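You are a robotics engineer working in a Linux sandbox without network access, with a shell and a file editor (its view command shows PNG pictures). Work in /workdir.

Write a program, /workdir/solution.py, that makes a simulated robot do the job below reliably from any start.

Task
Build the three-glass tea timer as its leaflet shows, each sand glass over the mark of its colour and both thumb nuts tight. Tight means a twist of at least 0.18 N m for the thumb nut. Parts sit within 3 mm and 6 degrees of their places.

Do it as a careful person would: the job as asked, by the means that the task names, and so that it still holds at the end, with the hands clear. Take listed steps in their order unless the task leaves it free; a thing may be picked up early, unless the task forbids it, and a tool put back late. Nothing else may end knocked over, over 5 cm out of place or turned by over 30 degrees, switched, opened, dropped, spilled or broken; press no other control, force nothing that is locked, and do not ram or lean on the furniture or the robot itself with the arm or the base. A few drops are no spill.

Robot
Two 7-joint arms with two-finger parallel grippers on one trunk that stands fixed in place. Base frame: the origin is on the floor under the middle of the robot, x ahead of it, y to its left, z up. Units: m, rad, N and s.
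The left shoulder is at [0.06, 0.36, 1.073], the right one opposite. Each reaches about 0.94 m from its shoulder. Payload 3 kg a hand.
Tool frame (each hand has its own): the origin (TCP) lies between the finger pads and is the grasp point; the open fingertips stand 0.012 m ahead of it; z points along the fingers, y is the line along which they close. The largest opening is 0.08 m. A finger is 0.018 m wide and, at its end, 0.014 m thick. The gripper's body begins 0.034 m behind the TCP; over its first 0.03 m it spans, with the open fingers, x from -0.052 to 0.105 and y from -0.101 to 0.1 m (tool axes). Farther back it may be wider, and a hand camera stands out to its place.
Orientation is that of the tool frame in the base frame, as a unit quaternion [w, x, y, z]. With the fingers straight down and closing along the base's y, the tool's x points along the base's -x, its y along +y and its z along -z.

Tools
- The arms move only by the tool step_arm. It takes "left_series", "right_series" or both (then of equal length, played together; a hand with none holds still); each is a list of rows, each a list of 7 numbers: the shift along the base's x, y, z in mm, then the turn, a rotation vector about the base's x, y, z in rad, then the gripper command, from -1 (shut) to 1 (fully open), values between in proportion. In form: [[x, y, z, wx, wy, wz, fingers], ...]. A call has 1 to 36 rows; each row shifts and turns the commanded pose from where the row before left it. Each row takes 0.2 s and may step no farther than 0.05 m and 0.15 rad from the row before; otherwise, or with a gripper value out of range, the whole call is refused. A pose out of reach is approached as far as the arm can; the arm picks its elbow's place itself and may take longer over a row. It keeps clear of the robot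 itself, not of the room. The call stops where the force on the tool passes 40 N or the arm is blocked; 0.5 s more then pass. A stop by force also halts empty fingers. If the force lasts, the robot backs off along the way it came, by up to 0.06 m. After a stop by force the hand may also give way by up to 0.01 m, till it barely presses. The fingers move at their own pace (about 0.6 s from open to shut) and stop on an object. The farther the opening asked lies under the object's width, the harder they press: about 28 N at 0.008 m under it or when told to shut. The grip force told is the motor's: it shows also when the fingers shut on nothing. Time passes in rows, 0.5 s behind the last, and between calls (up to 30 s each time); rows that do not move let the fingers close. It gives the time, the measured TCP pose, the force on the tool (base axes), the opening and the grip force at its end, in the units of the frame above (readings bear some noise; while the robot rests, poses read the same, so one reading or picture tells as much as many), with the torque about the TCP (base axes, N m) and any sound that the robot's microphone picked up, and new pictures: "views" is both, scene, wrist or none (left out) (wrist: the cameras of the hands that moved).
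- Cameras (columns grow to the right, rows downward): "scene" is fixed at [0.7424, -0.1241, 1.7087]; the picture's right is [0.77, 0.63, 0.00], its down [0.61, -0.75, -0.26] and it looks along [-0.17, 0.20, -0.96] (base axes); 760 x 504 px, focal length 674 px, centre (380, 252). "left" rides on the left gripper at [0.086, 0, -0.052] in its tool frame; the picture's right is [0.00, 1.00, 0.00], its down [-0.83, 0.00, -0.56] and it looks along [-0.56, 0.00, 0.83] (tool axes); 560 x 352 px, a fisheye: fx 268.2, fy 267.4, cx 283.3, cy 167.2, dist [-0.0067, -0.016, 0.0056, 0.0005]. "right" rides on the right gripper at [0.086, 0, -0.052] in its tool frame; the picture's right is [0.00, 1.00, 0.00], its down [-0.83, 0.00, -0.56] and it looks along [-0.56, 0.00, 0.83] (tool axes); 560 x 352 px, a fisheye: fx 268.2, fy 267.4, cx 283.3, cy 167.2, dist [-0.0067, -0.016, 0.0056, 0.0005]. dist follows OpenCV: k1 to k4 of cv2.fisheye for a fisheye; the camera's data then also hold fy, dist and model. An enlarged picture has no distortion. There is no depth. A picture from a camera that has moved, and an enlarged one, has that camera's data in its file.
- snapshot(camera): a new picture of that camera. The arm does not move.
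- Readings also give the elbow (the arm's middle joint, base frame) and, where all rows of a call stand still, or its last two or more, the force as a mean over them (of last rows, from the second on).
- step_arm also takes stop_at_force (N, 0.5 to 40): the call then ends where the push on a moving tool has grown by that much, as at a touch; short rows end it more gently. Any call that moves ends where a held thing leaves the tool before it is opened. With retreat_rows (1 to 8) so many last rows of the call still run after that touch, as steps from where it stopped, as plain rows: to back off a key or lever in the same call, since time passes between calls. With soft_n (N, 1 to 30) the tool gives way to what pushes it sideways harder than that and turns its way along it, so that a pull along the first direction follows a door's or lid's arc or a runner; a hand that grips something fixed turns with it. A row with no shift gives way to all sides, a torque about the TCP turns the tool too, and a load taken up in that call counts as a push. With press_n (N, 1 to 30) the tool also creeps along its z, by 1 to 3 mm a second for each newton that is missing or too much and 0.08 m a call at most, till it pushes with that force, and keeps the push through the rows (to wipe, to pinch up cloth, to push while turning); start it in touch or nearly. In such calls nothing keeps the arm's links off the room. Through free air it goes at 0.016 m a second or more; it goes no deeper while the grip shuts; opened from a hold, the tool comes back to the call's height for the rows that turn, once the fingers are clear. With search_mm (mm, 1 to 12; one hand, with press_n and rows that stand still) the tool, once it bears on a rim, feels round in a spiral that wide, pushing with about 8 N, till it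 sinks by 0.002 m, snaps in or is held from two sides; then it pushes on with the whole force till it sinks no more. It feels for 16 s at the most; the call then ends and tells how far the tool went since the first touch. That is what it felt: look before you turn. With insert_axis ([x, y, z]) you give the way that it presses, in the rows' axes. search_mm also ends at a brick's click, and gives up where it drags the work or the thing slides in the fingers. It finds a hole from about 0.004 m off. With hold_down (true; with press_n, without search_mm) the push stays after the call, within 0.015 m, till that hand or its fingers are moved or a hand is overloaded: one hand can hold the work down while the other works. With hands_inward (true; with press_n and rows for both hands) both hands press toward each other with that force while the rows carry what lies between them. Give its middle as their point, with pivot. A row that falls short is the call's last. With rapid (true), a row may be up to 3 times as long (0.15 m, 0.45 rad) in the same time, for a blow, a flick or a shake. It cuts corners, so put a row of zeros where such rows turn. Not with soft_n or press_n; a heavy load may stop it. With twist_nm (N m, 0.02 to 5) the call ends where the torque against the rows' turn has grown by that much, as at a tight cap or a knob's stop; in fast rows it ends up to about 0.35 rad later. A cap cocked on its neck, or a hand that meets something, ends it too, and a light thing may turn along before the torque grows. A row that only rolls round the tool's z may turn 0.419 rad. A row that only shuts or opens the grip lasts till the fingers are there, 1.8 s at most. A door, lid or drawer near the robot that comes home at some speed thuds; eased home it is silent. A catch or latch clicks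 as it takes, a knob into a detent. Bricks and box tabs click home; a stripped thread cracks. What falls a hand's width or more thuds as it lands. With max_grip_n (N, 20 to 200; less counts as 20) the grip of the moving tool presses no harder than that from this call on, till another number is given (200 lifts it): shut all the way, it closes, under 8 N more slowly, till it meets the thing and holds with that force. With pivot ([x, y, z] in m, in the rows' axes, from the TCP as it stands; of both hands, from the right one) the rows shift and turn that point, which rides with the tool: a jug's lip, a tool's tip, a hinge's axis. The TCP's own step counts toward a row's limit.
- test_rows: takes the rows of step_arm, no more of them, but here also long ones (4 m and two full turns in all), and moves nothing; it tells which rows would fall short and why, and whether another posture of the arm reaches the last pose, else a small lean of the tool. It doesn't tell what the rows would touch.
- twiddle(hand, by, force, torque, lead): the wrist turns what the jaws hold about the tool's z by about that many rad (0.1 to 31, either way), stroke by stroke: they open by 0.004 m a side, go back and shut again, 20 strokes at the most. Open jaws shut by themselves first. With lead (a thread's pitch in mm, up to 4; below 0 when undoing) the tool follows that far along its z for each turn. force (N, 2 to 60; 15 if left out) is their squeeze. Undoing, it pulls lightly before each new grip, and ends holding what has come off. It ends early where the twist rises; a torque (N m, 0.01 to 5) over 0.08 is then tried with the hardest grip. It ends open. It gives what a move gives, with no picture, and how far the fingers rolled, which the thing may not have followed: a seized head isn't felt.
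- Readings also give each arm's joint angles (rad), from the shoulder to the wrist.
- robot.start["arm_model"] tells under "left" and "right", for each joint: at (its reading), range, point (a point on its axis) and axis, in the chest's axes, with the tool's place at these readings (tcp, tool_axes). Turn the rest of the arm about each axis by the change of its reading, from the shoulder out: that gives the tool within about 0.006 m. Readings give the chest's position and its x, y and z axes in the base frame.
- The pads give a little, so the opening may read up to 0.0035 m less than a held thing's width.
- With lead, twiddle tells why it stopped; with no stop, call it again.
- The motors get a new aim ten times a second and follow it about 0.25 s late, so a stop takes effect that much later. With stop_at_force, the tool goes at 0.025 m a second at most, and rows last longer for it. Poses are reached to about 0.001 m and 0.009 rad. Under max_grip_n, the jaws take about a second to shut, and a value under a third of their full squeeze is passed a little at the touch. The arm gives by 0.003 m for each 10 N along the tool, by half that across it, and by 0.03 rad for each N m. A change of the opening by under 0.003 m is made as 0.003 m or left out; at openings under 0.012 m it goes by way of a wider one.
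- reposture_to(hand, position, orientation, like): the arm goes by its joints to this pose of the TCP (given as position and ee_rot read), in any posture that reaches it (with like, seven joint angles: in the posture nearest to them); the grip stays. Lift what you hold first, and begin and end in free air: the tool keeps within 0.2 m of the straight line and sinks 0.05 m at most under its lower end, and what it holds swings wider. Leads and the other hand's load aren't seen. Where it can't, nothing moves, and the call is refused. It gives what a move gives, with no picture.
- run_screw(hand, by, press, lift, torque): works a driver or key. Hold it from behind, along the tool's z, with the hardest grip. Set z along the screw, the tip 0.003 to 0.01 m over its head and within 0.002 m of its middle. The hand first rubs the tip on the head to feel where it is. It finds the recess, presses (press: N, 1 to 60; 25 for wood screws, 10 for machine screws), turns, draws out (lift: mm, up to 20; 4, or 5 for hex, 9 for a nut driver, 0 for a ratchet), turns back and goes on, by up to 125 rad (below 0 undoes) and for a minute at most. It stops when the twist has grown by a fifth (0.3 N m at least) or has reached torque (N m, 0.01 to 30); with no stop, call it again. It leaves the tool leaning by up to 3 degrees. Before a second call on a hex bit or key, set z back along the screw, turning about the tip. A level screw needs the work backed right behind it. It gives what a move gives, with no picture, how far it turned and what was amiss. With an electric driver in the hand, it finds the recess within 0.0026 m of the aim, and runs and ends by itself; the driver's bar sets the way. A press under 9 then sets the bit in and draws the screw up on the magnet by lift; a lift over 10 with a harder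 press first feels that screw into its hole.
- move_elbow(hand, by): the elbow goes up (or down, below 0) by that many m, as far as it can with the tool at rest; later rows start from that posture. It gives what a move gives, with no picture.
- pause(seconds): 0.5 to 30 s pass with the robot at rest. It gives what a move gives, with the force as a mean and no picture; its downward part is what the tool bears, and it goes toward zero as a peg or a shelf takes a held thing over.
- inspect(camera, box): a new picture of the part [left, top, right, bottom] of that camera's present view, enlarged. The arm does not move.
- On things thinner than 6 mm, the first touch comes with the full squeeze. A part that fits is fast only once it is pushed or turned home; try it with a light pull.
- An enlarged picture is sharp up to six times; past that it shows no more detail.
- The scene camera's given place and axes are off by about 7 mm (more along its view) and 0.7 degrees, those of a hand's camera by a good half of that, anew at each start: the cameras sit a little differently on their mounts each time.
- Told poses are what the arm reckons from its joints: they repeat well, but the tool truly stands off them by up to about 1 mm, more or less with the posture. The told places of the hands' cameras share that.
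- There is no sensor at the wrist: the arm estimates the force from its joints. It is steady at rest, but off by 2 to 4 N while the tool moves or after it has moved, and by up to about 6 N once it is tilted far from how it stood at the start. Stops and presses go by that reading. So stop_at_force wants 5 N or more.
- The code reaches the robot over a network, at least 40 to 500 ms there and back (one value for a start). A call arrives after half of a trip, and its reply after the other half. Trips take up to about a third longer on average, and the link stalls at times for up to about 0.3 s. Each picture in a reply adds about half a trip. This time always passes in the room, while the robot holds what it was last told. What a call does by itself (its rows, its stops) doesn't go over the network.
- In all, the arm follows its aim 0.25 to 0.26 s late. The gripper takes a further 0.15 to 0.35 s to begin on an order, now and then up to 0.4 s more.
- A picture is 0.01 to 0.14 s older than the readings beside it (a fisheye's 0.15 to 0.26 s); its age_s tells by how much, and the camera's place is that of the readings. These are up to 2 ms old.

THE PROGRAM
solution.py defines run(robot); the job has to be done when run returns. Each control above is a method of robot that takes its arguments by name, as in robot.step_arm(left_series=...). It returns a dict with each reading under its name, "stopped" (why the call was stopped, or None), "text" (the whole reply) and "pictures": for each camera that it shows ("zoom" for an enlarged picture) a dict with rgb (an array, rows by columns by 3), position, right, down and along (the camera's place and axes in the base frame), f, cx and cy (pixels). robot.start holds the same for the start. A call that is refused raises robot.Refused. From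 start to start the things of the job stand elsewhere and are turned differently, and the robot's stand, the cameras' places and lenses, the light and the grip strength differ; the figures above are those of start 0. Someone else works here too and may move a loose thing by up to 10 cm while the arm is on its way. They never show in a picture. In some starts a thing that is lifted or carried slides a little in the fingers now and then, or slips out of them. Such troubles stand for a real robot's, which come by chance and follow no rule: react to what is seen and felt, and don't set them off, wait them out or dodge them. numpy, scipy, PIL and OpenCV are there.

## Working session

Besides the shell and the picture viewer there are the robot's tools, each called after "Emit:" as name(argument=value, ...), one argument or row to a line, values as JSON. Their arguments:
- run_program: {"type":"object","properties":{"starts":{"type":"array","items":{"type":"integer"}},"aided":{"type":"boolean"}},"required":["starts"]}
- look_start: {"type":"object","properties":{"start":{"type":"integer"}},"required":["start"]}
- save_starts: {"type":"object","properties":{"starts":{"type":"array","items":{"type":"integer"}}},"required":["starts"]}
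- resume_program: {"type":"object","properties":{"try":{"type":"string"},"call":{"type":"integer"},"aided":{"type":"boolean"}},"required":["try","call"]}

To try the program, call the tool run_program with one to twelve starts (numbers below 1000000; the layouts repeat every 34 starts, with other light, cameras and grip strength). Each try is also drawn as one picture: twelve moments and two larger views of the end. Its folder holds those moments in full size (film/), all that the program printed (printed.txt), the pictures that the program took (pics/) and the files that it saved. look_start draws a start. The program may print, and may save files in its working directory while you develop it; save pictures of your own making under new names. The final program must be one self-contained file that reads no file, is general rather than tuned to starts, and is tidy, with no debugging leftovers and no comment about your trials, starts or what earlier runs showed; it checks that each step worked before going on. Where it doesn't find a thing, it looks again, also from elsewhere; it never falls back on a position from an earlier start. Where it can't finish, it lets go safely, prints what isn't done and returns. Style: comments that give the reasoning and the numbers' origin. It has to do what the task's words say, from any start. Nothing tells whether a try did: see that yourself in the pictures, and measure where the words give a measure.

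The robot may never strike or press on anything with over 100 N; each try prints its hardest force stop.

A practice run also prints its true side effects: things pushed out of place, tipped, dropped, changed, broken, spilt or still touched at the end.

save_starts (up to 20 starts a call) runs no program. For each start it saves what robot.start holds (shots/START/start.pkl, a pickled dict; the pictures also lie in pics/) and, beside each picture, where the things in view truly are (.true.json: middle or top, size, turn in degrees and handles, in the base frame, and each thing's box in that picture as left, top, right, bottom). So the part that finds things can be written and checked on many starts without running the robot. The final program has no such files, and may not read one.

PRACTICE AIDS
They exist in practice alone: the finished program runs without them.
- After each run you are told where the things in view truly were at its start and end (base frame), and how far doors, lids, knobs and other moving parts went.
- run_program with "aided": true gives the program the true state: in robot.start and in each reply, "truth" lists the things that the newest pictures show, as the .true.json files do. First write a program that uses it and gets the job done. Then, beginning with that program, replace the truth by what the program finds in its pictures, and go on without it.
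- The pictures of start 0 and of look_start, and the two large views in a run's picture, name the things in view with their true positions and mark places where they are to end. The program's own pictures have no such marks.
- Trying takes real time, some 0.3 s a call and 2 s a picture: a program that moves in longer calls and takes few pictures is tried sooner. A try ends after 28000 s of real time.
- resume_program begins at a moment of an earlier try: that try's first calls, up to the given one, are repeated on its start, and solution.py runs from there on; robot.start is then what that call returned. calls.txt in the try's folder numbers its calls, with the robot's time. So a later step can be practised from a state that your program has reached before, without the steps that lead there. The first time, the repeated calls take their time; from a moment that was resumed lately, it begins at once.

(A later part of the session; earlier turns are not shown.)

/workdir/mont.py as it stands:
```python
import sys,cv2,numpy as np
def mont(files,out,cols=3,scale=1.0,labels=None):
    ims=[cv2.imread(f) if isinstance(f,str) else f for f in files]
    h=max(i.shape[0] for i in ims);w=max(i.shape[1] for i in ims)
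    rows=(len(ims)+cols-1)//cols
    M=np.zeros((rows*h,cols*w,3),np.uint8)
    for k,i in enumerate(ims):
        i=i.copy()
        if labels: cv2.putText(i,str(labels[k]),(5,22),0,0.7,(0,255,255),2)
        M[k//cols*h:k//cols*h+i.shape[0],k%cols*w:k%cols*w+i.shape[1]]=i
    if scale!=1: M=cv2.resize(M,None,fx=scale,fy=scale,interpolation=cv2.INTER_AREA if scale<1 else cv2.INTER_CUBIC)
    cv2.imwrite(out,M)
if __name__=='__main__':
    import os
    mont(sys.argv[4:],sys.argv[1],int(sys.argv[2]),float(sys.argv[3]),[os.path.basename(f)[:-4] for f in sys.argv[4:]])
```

```bash
cd /workdir && cat dev/f_find.py dev/off.py tmp/d1.py
```

```text
# ---------------------------------------------------------------------------- the survey
CELL = 0.003
# The part of the room that the arms can get at, as a grid of x and y.
GRID = np.stack(np.meshgrid(0.2 + CELL * np.arange(300), -0.6 + CELL * np.arange(400), indexing="ij"), axis=-1)


def grid_at(z, grid=GRID):
    return np.dstack([grid, np.full(grid.shape[:2], z)])


def blur(image, cells):
    return cv2.GaussianBlur(image.astype(np.float32), (0, 0), cells)


def table_colour(views):
    """The table is the large warm, bright area under the hands."""
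    colours = np.vstack([view.rgb[::3, ::3].reshape(-1, 3) for view in views])
    red, green, blue = (colours + 6).T
    warm = (green > 1.15 * blue) & (red > 1.1 * green) & (green > np.median(green))
    return np.median(colours[warm], axis=0)


def table_height(views):
    """The level at which the table's rim and what lies on it fall together in all views."""
    levels, agreement = np.arange(0.55, 0.95, 0.008), []
    for z in levels:
        points, details = grid_at(z, GRID[::2, ::2]), []
        for view in views:
            wood, seen = view.at(points, "table")
            details.append((blur(wood, 1) - blur(wood, 3)) * seen)
        agreement.append((np.sum(details, axis=0) ** 2 - np.sum(np.square(details), axis=0)).sum())
    return levels[np.argmax(agreement)]


def disc(radius):
    return cv2.getStructuringElement(cv2.MORPH_ELLIPSE, (2 * int(radius / CELL) + 1,) * 2)


def cells_around(radius):
    steps = CELL * np.arange(-int(radius / CELL) - 1, int(radius / CELL) + 2)
    return np.stack(np.meshgrid(steps, steps, indexing="ij"), axis=-1)


def mean_over(image, mask):
    return cv2.filter2D(image, -1, (mask / mask.sum()).astype(np.float32))


def placed(parts, x, y, yaw):
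    """Parts that are given about the origin, turned and moved to a place on the table."""
    return moved(parts, np.r_[x, y, 0, 0, 0, np.radians(yaw)], np.zeros(3), np.eye(3))


class Survey:
    """Finds things in whole pictures from several places. Level slices through the room are
    filled with what the pictures show there; only at a thing's true height do they agree."""

    def __init__(self, views, table):
        self.views, self.table, self.slices = views, table, {}
        wood = cv2.morphologyEx((self.slice("table", table) > 0.4).astype(np.uint8), cv2.MORPH_OPEN, disc(0.009))
        _, labels, stats, _ = cv2.connectedComponentsWithStats(wood)
        bare = np.pad(labels == 1 + np.argmax(stats[1:, cv2.CC_STAT_AREA]), 30).astype(np.uint8)
        # Gaps of up to 16 cm in the bare wood are things on the table, not its rim.
        self.on_table = cv2.morphologyEx(bare, cv2.MORPH_CLOSE, disc(0.08))[30:-30, 30:-30]

    def slice(self, stuff, z):
        key = stuff, round(z, 3)
        if key not in self.slices:
            like, seen = np.array([view.at(grid_at(z), stuff) for view in self.views]).transpose(1, 0, 2, 3)
            # The mean of roots counts a picture that dissents for more than one that agrees.
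            self.slices[key] = np.float32((np.sqrt(like) * seen).sum(axis=0) / np.maximum(seen.sum(axis=0), 1.5)) ** 2
        return self.slices[key]

    def match(self, parts):
        """For each grid cell: how well the parts' slices are filled there, and not round them."""
        around = cells_around(max(np.abs(part.corners()[:, :2]).max() for part in parts) + 0.012)
        if parts[0].kind == "leaflet":      # only its foot is at one height: paper behind it, wood before it
            along, back, _ = np.moveaxis(grid_at(0, around) @ parts[0].R, -1, 0)
            strip = (np.abs(along) < LEAFLET[0] / 2) & (np.abs(back) < 0.025)
            return (mean_over(self.slice("paper", self.table), strip & (back > 0))
                    * mean_over(self.slice("table", self.table), strip & (back < 0)))
        scores = []
        for part in parts:
            for solid in part.solids:
                if solid.stuff in ("walnut", "brass", *COLOURS) and solid.size > 0.012:
                    heights = part.p[2] + solid.corners @ part.R[2]
                    for z in np.arange(heights.max() - 0.004, heights.min(), -0.03):
                        outside = solid.outside((grid_at(z, around) - part.p) @ part.R)
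                        layer = self.slice(solid.stuff, z)
                        scores.append(mean_over(layer, outside < 0.001) - mean_over(layer, np.abs(outside - 0.007) < 0.004))
        return np.mean(scores, axis=0)

    def find(self, model, yaws, known, judges=None, spread=(3, 3, 0, 0, 0, 3)):
        """The place where the model (parts about the origin, at their true heights) fits best,
        apart from the known parts, and the share of its outline that is borne out there."""
        scores = np.array([self.match(placed(model, 0, 0, yaw)) for yaw in yaws])
        best, found = np.where(cv2.dilate(self.on_table, disc(0.04)), scores.max(axis=0), -1), []
        for _ in range(12):
            cell = np.unravel_index(np.argmax(best), best.shape)
            best[np.linalg.norm(GRID - GRID[cell], axis=2) < 0.022] = -1
            parts = placed(model, *GRID[cell], yaws[np.argmax(scores[:, cell[0], cell[1]])])
            if len(found) < 5 and not any(parts[0].runs_into(other) for other in known):
                found.append(fit(judges or self.views, parts, spread, known))
        return max(found, key=lambda result: result[1], default=(None, 0.0))

    def clutter(self, known):
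        """The cells where something else stands: far more pictures show it than bare wood."""
        standing = self.on_table > 0
        for height in (0.008, 0.025):
            points, votes = grid_at(self.table + height), 0
            for view in self.views:
                verdict = np.where(view.likeness("table") > 0.4, -1.5, 1).astype(np.float32)
                for part in known:
                    for solid in part.solids:
                        hull = cv2.convexHull(view.pixels(part.p + solid.surface @ part.R.T).round().astype(np.int32))
                        cv2.polylines(cv2.fillConvexPoly(verdict, hull, 0), [hull], True, 0, 5)
                votes = votes + sample(verdict, view.pixels(points)) * view.at(points, "table")[1]
            standing &= votes > 1.2
        return cv2.morphologyEx(standing.astype(np.uint8), cv2.MORPH_OPEN, disc(0.006)) > 0
"""offline helpers"""
import pickle, glob, json, sys, os, numpy as np, cv2
sys.path.insert(0,'/workdir')
from mont import mont
np.set_printoptions(suppress=True,precision=4,linewidth=220)
MODS=[m for m in ['a_head','b_arm','c_parts','d_bench','e_see','f_find','g_plan','h_job'] if os.path.exists(f'/workdir/dev/{m}.py')]
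for _m in MODS: exec(compile(open(f'/workdir/dev/{_m}.py').read(),_m,'exec'))
class FakeArm:
    def __init__(s,name): s.name=name; s.camera_error=np.zeros(6); s.table_colour=None; s.w=0.08
    def __getitem__(s,k): return s.w
def draw(view,parts,scale=1,others=(),gamma=0.7,col=(0,255,0)):
    im=(np.clip(view.rgb[:,:,::-1]/255,0,1)**gamma*255).astype(np.uint8).copy()
    im=cv2.resize(im,None,fx=scale,fy=scale,interpolation=cv2.INTER_CUBIC)
    for p in parts:
        for o in outlines(view,p,[q for q in list(parts)+list(others) if q is not p]):
            for u in view.pixels(o.points): cv2.circle(im,tuple(np.round(((u+.5)*scale-.5)*16).astype(int)),12,col,-1,cv2.LINE_AA,4)
    return im
def table_colour(pics):
    px=np.vstack([p['rgb'][::3,::3].reshape(-1,3) for p in pics]).astype(float)+6
    l=np.log(px); a=l[:,0]-l[:,1]; b=l[:,1]-l[:,2]
    ok=(b>0.15)&(a>0.1)&(px.sum(1)>np.median(px.sum(1)))
    return np.median(px[ok],axis=0)-6
def load11(s):
    d=pickle.load(open(f'/workdir/runs/011_start{s}/data.pkl','rb'))
    arms={h:FakeArm(h) for h in ('left','right')}; V={}
    for h,a in arms.items(): a.table_colour=table_colour([v['pic'] for v in d['views'] if v['hand']==h and v['tag']=='survey'])
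    for v in d['views']:
        a=arms[v['hand']]; a.w=v['st'][v['hand']+'_width']; V.setdefault((v['tag'],v['hand']),[]).append(View(a,v['pic']))
    return d['truth'],arms,V
def calib_truth(arm,views,base,lock=(0.01,0.01,0,0,0,0.1)):
    spread=np.r_[lock,[0.005]*3,[0.008]*3]
    for reach in (0.01,0.008,0.006,0.004,0.003,0.002,0.001,0.001,0.001):
        edges,rates=[],[]
        for view in views:
            for o in outlines(view,base):
                edges.append(Edges.of(o,reach)); rates.append(np.c_[edges[-1].rates(base.p,np.eye(3)),-edges[-1].rates(view.eye,view.told_axes.T)])
        step=robust_step(rates,edges,np.r_[np.zeros(6),arm.camera_error],spread,reach)
        [base]=moved([base],step[:6],base.p,np.eye(3)); arm.camera_error=arm.camera_error+step[6:]
    return base,sharpness(edges)
def plane_pic(view,origin,ex,ey,rx,ry,step,gamma=0.7):
    X,Y=np.meshgrid(np.arange(rx[0],rx[1]+1e-9,step),np.arange(ry[0],ry[1]+1e-9,step))
    P=origin+X[...,None]*ex+Y[...,None]*ey
    return sample(view.rgb,view.pixels(P)),X,Y
S15=[34,37,41,46,52,56,57,62,66,67]
def truth_parts(T):
    K={'timer base':('base',''),'timer pillar':('pillar',''),'timer top bar':('bar',''),'thumb nut':('nut',''),'red sand glass':('glass','red'),'green sand glass':('glass','green'),'yellow sand glass':('glass','yellow')}
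    out=[]
    for t in T:
        if t['name'] in K:
            k,c=K[t['name']]; p=Part(k,np.array([*t['centre'][:2],0.73+HOLDER_LIFT[k]]),turn_z(t['yaw']),c)
            if not any(q.name==p.name and flat_distance(q.p,p.p)<0.01 for q in out): out.append(p)
    return out
def load15(s,cal=True):
    d=pickle.load(open(f'/workdir/runs/015_start{s}/data.pkl','rb'))
    arms={h:FakeArm(h) for h in ('left','right')}; V={}
    for h,a in arms.items(): a.table_colour=table_colour([v['pic'] for v in d['views'] if v['hand']==h and v['tag']=='survey'])
    for v in d['views']:
        a=arms[v['hand']]; a.w=v['st'][v['hand']+'_width']; V.setdefault((v['tag'],v['hand']),[]).append(View(a,v['pic']))
    f=f'/workdir/tmp/cal{s}.pkl'
    if cal and os.path.exists(f):
        for h,e in pickle.load(open(f,'rb')).items(): arms[h].camera_error=e
    return d['truth'],truth_parts(d['truth']),arms,V
exec(open('/workdir/dev/off.py').read())
import time
ims=[]
for s in S15:
    T,P,arms,V=load15(s,False); vs=V['survey','left']+V['survey','right']
    t=time.time(); z=table_height(vs); o=f'{s}'; got=[]
    def show(kind,col,yaws,z,**k):
        f,q=S.find([Part(kind,up(z+HOLDER_LIFT.get(kind,0)),colour=col)],yaws,got,**k); got.append(f[0])
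        if kind=='leaflet':
            L=[t for t in T if t['name']=='leaflet']
            return f" |L {q:.2f} "+(str((((f[0].p-L[0]['centre'])@turn_z(L[0]['yaw']))[:2]*1000).round())+' %.1f'%wrap(f[0].yaw-L[0]['yaw']) if L else '')
        d=min(flat_distance(f[0].p,p.p) for p in P if p.name==f[0].name)
        return f' |{col[:1] or kind[:3]} {d*1000:.1f}/{q:.2f}'
    S=Survey(vs,z); o+=show('base','',np.arange(0,180,6),z,judges=vs[:3],spread=(6,6,6,0,0,3))
    T,P,arms,V=load15(s); vs=V['survey','left']+V['survey','right']; S=Survey(vs,0.73); got=[p for p in P if p.kind=='base']
    for k in (0,1): o+=show('leaflet','',np.arange(0,360,5),0.73,spread=(15,15,0,0,0,3))
    if o.split('|L')[2][:5]<' 0.3': got.pop()
    o+=show('bar','',np.arange(0,180,6),0.73)
    for c in COLOURS: o+=show('glass',c,(0,),0.73)
    for k in ('pillar','pillar','nut','nut'): o+=show(k,'',(0,),0.73)
    print(o,round(time.time()-t),flush=True)
    im=np.zeros((300,400,3),np.uint8); im[S.on_table>0]=80; im[S.clutter(got)]=(0,0,255)
    for p in got:
        for x in p.surface(): cv2.circle(im,(int((x[1]+0.6)/CELL),int((x[0]-0.2)/CELL)),0,(0,255,0),-1)
    for t in T: cv2.circle(im,(int((t['centre'][1]+0.6)/CELL),int((t['centre'][0]-0.2)/CELL)),2,(255,255,255),-1)
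    ims.append(im)
    if s==67: ims+=[cv2.resize(draw(v,got),(400,251)) for v in (vs[1],vs[3])]
mont(ims,'tmp/m1.png',4,0.9)
```

```bash
cd /workdir && cat dev/t3.py && cat tmp/t3.py && python3 tmp/t3.py | head -60; cat last.sh; cat dev/truthlib.py
```

```text
def run(robot):
    import pickle
    A = {h: Arm(robot, h) for h in ('left', 'right')}; out = []; T = {}
    def upd(a):
        for t in a.readings.get('truth') or []: T[(t['name'], tuple(np.round(t['centre'], 2)))] = t
    def keep(tag, a, v): out.append(dict(tag=tag, hand=a.name, pic=v.picture, st={k: x for k, x in a.readings.items() if k.startswith(a.name)})); upd(a)
    upd(A['left'])
    for a in A.values(): a.fingers = -1; a.move(a.aim.at_height(1.1))
    for x, t, yl, yr in [(0.42, -15, 0.28, -0.08), (0.57, -10, 0.14, -0.24), (0.70, 0, 0.26, -0.08)]:
        for h, y in sorted((('left', yl), ('right', yr)), key=lambda e: -(abs(e[1]) - abs(A[e[0]].aim.p[1]))):
            s = A[h].move(Pose(np.array([x, y, 1.1]), 0, t))
            if s: print(s)
        for a in A.values(): keep('survey', a, look(a))
    def truth(n): return [t for t in T.values() if t['name'] == n]
    B = truth('timer base')[0]; base = Part('base', np.array([*B['centre'][:2], 0.73]), turn_z(B['yaw']))
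    def over(a, p, z, lim=0.73):
        d = (p - a.shoulder)[:2]; P = a.shoulder[:2] + d * min(1, lim / np.linalg.norm(d)); return np.array([*P, z]), heading(d)
    for h, o in [('left', 'right'), ('right', 'left')]:
        a = A[h]; sg = 1 if h == 'right' else -1
        A[o].move(Pose(np.array([0.33, sg * 0.38, 1.2])))
        P, own = over(a, base.p, 1.08); a.move(Pose(P, own))
        keep('fingers', a, look(a, Part('pads', a.position, a.orientation).corners()))
        for z, dy in [(1.02, -80), (0.93, 0), (0.93, 80), (0.93, 160)]:
            s = a.move(Pose(P, own + sg * dy).at_height(z), turn=8)
            if s: print(s)
            keep('calib', a, look(a, base.corners(), 0.02))
        a.move(a.aim.at_height(1.03))
    a.fingers = 0.2
    for n, kind, col, z in [('timer pillar', 'pillar', '', 0.89), ('red sand glass', 'glass', 'red', 0.89), ('yellow sand glass', 'glass', 'yellow', 0.89), ('timer top bar', 'bar', '', 0.89), ('thumb nut', 'nut', '', 0.89)]:
        t = min(truth(n), key=lambda t: flat_distance(t['centre'], a.shoulder))
        part = Part(kind, np.array([*t['centre'][:2], 0.73 + HOLDER_LIFT[kind]]), turn_z(t['yaw']), col)
        P, own = over(a, part.p, z, 0.76)
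        if P[1] > 0.2 and base.p[0] < 2 and truth('leaflet') and abs(truth('leaflet')[0]['yaw']) < 45: continue
        for dy in (-30, 60):
            s = a.move(Pose(P, own + dy), turn=8)
            if s: print(s)
            keep(part.name, a, look(a, part.corners()))
    pickle.dump(dict(views=out, truth=list(T.values())), open('data.pkl', 'wb'))
import sys; sys.path.insert(0,'dev')
from truthlib import *
short={'timer base':'B','timer pillar':'P','timer top bar':'T','thumb nut':'N','red sand glass':'G','leaflet':'L'}
for i in range(34):
    T=merged(i); s=f'{i:2d} '
    for n,k in short.items():
        for t in T:
            if t['name']==n: s+=f"{k}({t['centre'][0]:.2f},{t['centre'][1]:.2f}"+(f",{t['yaw']:.0f}" if k in 'BTGL' else '')+") "
    print(s)
print(merged(0)[0])
import pickle
st=pickle.load(open('shots/0/start.pkl','rb')); print(st['arm_model']['right'])
 0 B(0.62,0.02,-87) P(0.77,0.15) P(0.83,0.17) T(0.44,0.08,-8) N(0.59,0.21) N(0.52,-0.06) G(0.39,-0.04,0) L(0.59,0.36,5) 
 1 B(0.78,0.17,178) P(0.73,0.04) P(0.80,0.03) T(0.44,0.17,20) N(0.58,-0.02) N(0.51,0.09) G(0.43,-0.02,-4) L(0.62,0.37,-7) 
 2 B(0.62,-0.05,-44) P(0.72,0.08) P(0.79,0.08) T(0.44,0.06,-22) N(0.50,0.14) N(0.58,0.06) G(0.38,-0.08,7) L(0.62,0.35,-2) 
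 3 B(0.44,0.15,3) P(0.73,0.07) P(0.79,0.05) T(0.34,0.04,-22) N(0.41,-0.14) N(0.63,-0.01) G(0.40,-0.07,-2) L(0.65,0.32,-2) 
 4 B(0.67,0.05,148) P(0.82,-0.05) P(0.88,-0.07) T(0.43,0.08,-25) N(0.64,-0.10) N(0.70,-0.11) G(0.51,-0.08,2) L(0.62,0.34,-1) 
 5 B(0.62,0.10,103) P(0.72,0.06) P(0.79,0.06) T(0.47,0.15,12) N(0.85,0.24) N(0.77,-0.04) G(0.44,-0.02,1) L(0.56,0.35,9) 
 6 B(0.61,0.14,15) P(0.80,0.09) P(0.85,0.13) T(0.39,0.12,22) N(0.82,0.00) N(0.70,-0.02) G(0.46,-0.02,2) L(0.61,0.38,3) 
 7 B(0.61,0.11,166) P(0.78,0.09) P(0.84,0.06) T(0.41,0.20,-19) N(0.64,0.23) N(0.76,0.21) G(0.45,0.01,-9) L(0.60,0.45,-15) 
 8 B(0.56,0.07,-110) P(0.74,0.09) P(0.81,0.11) T(0.37,0.14,-7) N(0.65,0.01) N(0.62,0.19) G(0.38,-0.03,-11) L(0.55,0.34,5) 
 9 B(0.64,0.11,171) P(0.68,-0.02) P(0.74,0.02) T(0.34,0.07,-28) N(0.54,-0.07) N(0.82,-0.04) G(0.40,-0.08,-5) L(0.54,0.33,5) 
10 B(0.62,0.01,106) P(0.72,-0.07) P(0.79,-0.08) T(0.44,0.10,28) N(0.53,-0.06) N(0.75,0.14) G(0.38,-0.08,-4) L(0.60,0.31,1) 
11 B(0.64,0.08,-154) P(0.69,-0.10) P(0.76,-0.10) T(0.42,0.12,-18) N(0.55,-0.09) N(0.85,0.07) G(0.39,-0.07,6) L(0.54,0.29,3) 
12 B(0.79,-0.01,99) P(0.68,-0.03) P(0.65,-0.09) T(0.73,0.27,-98) N(0.69,0.04) N(0.63,-0.23) G(0.62,0.29,-82) 
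13 B(0.64,0.00,-68) P(0.75,-0.03) P(0.82,-0.05) T(0.43,0.08,21) N(0.63,0.14) N(0.73,0.14) G(0.42,-0.08,-1) L(0.66,0.31,-6) 
14 B(0.73,0.10,-30) P(0.75,-0.09) P(0.82,-0.08) T(0.50,0.04,26) N(0.90,-0.12) N(0.74,-0.01) G(0.51,-0.07,-4) L(0.71,0.32,-5) 
15 B(0.78,0.16,2) P(0.70,0.04) P(0.77,0.06) T(0.40,0.17,-3) N(0.78,-0.04) N(0.58,-0.05) G(0.44,-0.02,-5) L(0.65,0.40,15) 
16 B(0.41,0.19,-178) P(0.81,0.04) P(0.87,0.08) T(0.44,0.10,-8) N(0.66,0.16) N(0.71,0.09) G(0.44,0.02,5) L(0.69,0.40,-20) 
17 B(0.61,0.03,-7) P(0.64,-0.05) P(0.70,-0.09) T(0.39,0.06,-10) N(0.85,-0.02) N(0.76,0.15) G(0.40,-0.08,9) L(0.66,0.32,5) 
18 B(0.64,0.04,12) P(0.82,0.12) P(0.89,0.12) T(0.39,0.10,24) N(0.77,-0.04) N(0.62,0.12) G(0.42,-0.09,-4) L(0.69,0.31,10) 
19 B(0.67,0.09,-122) P(0.78,-0.08) P(0.85,-0.08) T(0.45,0.11,-18) N(0.84,0.04) N(0.72,-0.04) G(0.47,-0.08,-2) L(0.65,0.33,1) 
20 B(0.63,-0.05,99) P(0.76,-0.06) P(0.83,-0.03) T(0.39,0.01,-10) N(0.54,0.01) N(0.62,0.08) G(0.41,-0.08,-5) L(0.55,0.26,13) 
21 B(0.71,0.07,179) P(0.83,0.04) P(0.90,0.04) T(0.50,0.10,23) N(0.73,-0.02) N(0.78,-0.05) G(0.42,-0.04,-3) L(0.58,0.33,-10) 
22 B(0.77,0.07,-168) P(0.84,-0.04) P(0.91,-0.07) T(0.47,0.08,-32) N(0.61,0.04) N(0.69,-0.05) G(0.48,-0.09,-4) L(0.74,0.29,2) 
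23 B(0.37,0.10,-168) P(0.69,0.01) P(0.76,-0.01) T(0.35,-0.01,0) N(0.60,0.01) N(0.83,-0.05) G(0.48,-0.09,0) L(0.64,0.28,4) 
24 B(0.65,-0.02,175) P(0.74,0.07) P(0.81,0.09) T(0.33,0.03,6) N(0.57,0.14) N(0.64,0.18) G(0.39,-0.09,-2) L(0.54,0.33,4) 
25 B(0.51,0.05,89) P(0.77,0.11) P(0.84,0.12) T(0.39,0.02,9) N(0.71,-0.08) N(0.66,-0.04) G(0.45,-0.09,10) L(0.56,0.32,9) 
26 B(0.70,0.11,92) P(0.67,-0.06) P(0.65,-0.12) T(0.70,0.34,-94) N(0.56,0.10) N(0.62,-0.23) G(0.62,0.34,-95) L(0.92,0.10,-74) 
27 B(0.53,0.06,-67) P(0.71,-0.08) P(0.78,-0.09) T(0.37,0.00,-6) N(0.65,0.07) N(0.59,-0.08) G(0.38,-0.08,5) L(0.59,0.28,-1) 
28 B(0.77,0.13,-91) P(0.70,-0.06) P(0.66,-0.12) T(0.75,0.35,-89) N(0.59,0.14) N(0.61,-0.23) G(0.62,0.27,-86) 
29 B(0.62,0.07,-89) P(0.81,0.07) P(0.88,0.08) T(0.48,0.09,20) N(0.69,-0.08) N(0.62,-0.10) G(0.50,-0.11,0) L(0.75,0.35,-12) 
30 B(0.61,0.06,103) P(0.78,-0.01) P(0.84,-0.05) T(0.34,0.10,-19) N(0.75,-0.12) N(0.77,0.10) G(0.51,-0.08,-1) L(0.53,0.32,-17) 
31 B(0.61,0.07,-39) P(0.75,-0.10) P(0.82,-0.10) T(0.41,0.04,-28) N(0.67,-0.07) N(0.88,-0.10) G(0.43,-0.07,6) L(0.55,0.34,-14) 
32 B(0.64,0.07,-53) P(0.82,-0.02) P(0.88,0.01) T(0.45,0.15,-17) N(0.74,0.20) N(0.69,0.21) G(0.44,-0.05,1) L(0.76,0.37,3) 
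33 B(0.79,0.08,157) P(0.68,-0.02) P(0.75,-0.02) T(0.44,0.08,0) N(0.62,0.01) N(0.72,-0.09) G(0.46,-0.09,-8) L(0.64,0.28,-7) 
{'name': 'timer base', 'centre': [0.623, 0.018, 0.793], 'size': [0.16, 0.054, 0.126], 'yaw': -87.0, 'tilt': 0, 'foot_top_z': [0.73, 0.856], 'box': [392, 45, 514, 109]}
{'at': [0.1323, 0.11275, 0.08343, 1.91951, -0.01047, 1.10898, 0.22096], 'range': [[-2.86234, 2.86234], [-1.72788, 1.72788], [-2.86234, 2.86234], [0.10472, 3.03687], [-2.86234, 2.86234], [-0.57596, 3.12414], [-3.64774, 2.07694]], 'point': [[0.06, -0.36, 0.0], [0.06, -0.36, 0.0], [0.0952, -0.3553, 0.314], [0.1753, -0.3377, 0.3047], [0.547, -0.2556, 0.2078], [0.547, -0.2556, 0.2078], [0.6329, -0.2363, 0.1009]], 'axis': [[0.0, 0.0, 1.0], [-0.1319, 0.9913, 0.0], [0.1115, 0.0148, 0.9937], [-0.2135, 0.9769, 0.0094], [0.8741, 0.1953, -0.4448], [-0.2181, 0.9759, 0.0], [0.0009, 0.0002, -1.0]], 'slides': [False, False, False, False, False, False, False], 'tcp': [0.633, -0.2363, 0.0009], 'tool_axes': [[-1.0, 0.0011, -0.0009], [0.0011, 1.0, 0.0002], [0.0009, 0.0002, -1.0]]}
#!/bin/bash
# print the latest run folder
ls -d /workdir/runs/* | tail -${1:-1}
import json,pickle,numpy as np
def merged(i):
    T={}
    for c in ['scene','left','right']:
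        for t in json.load(open(f'/workdir/shots/{i}/pics/000_{c}.true.json'))['things']:
            T[(t['name'],tuple(t['centre']))]=t
    return list(T.values())
```

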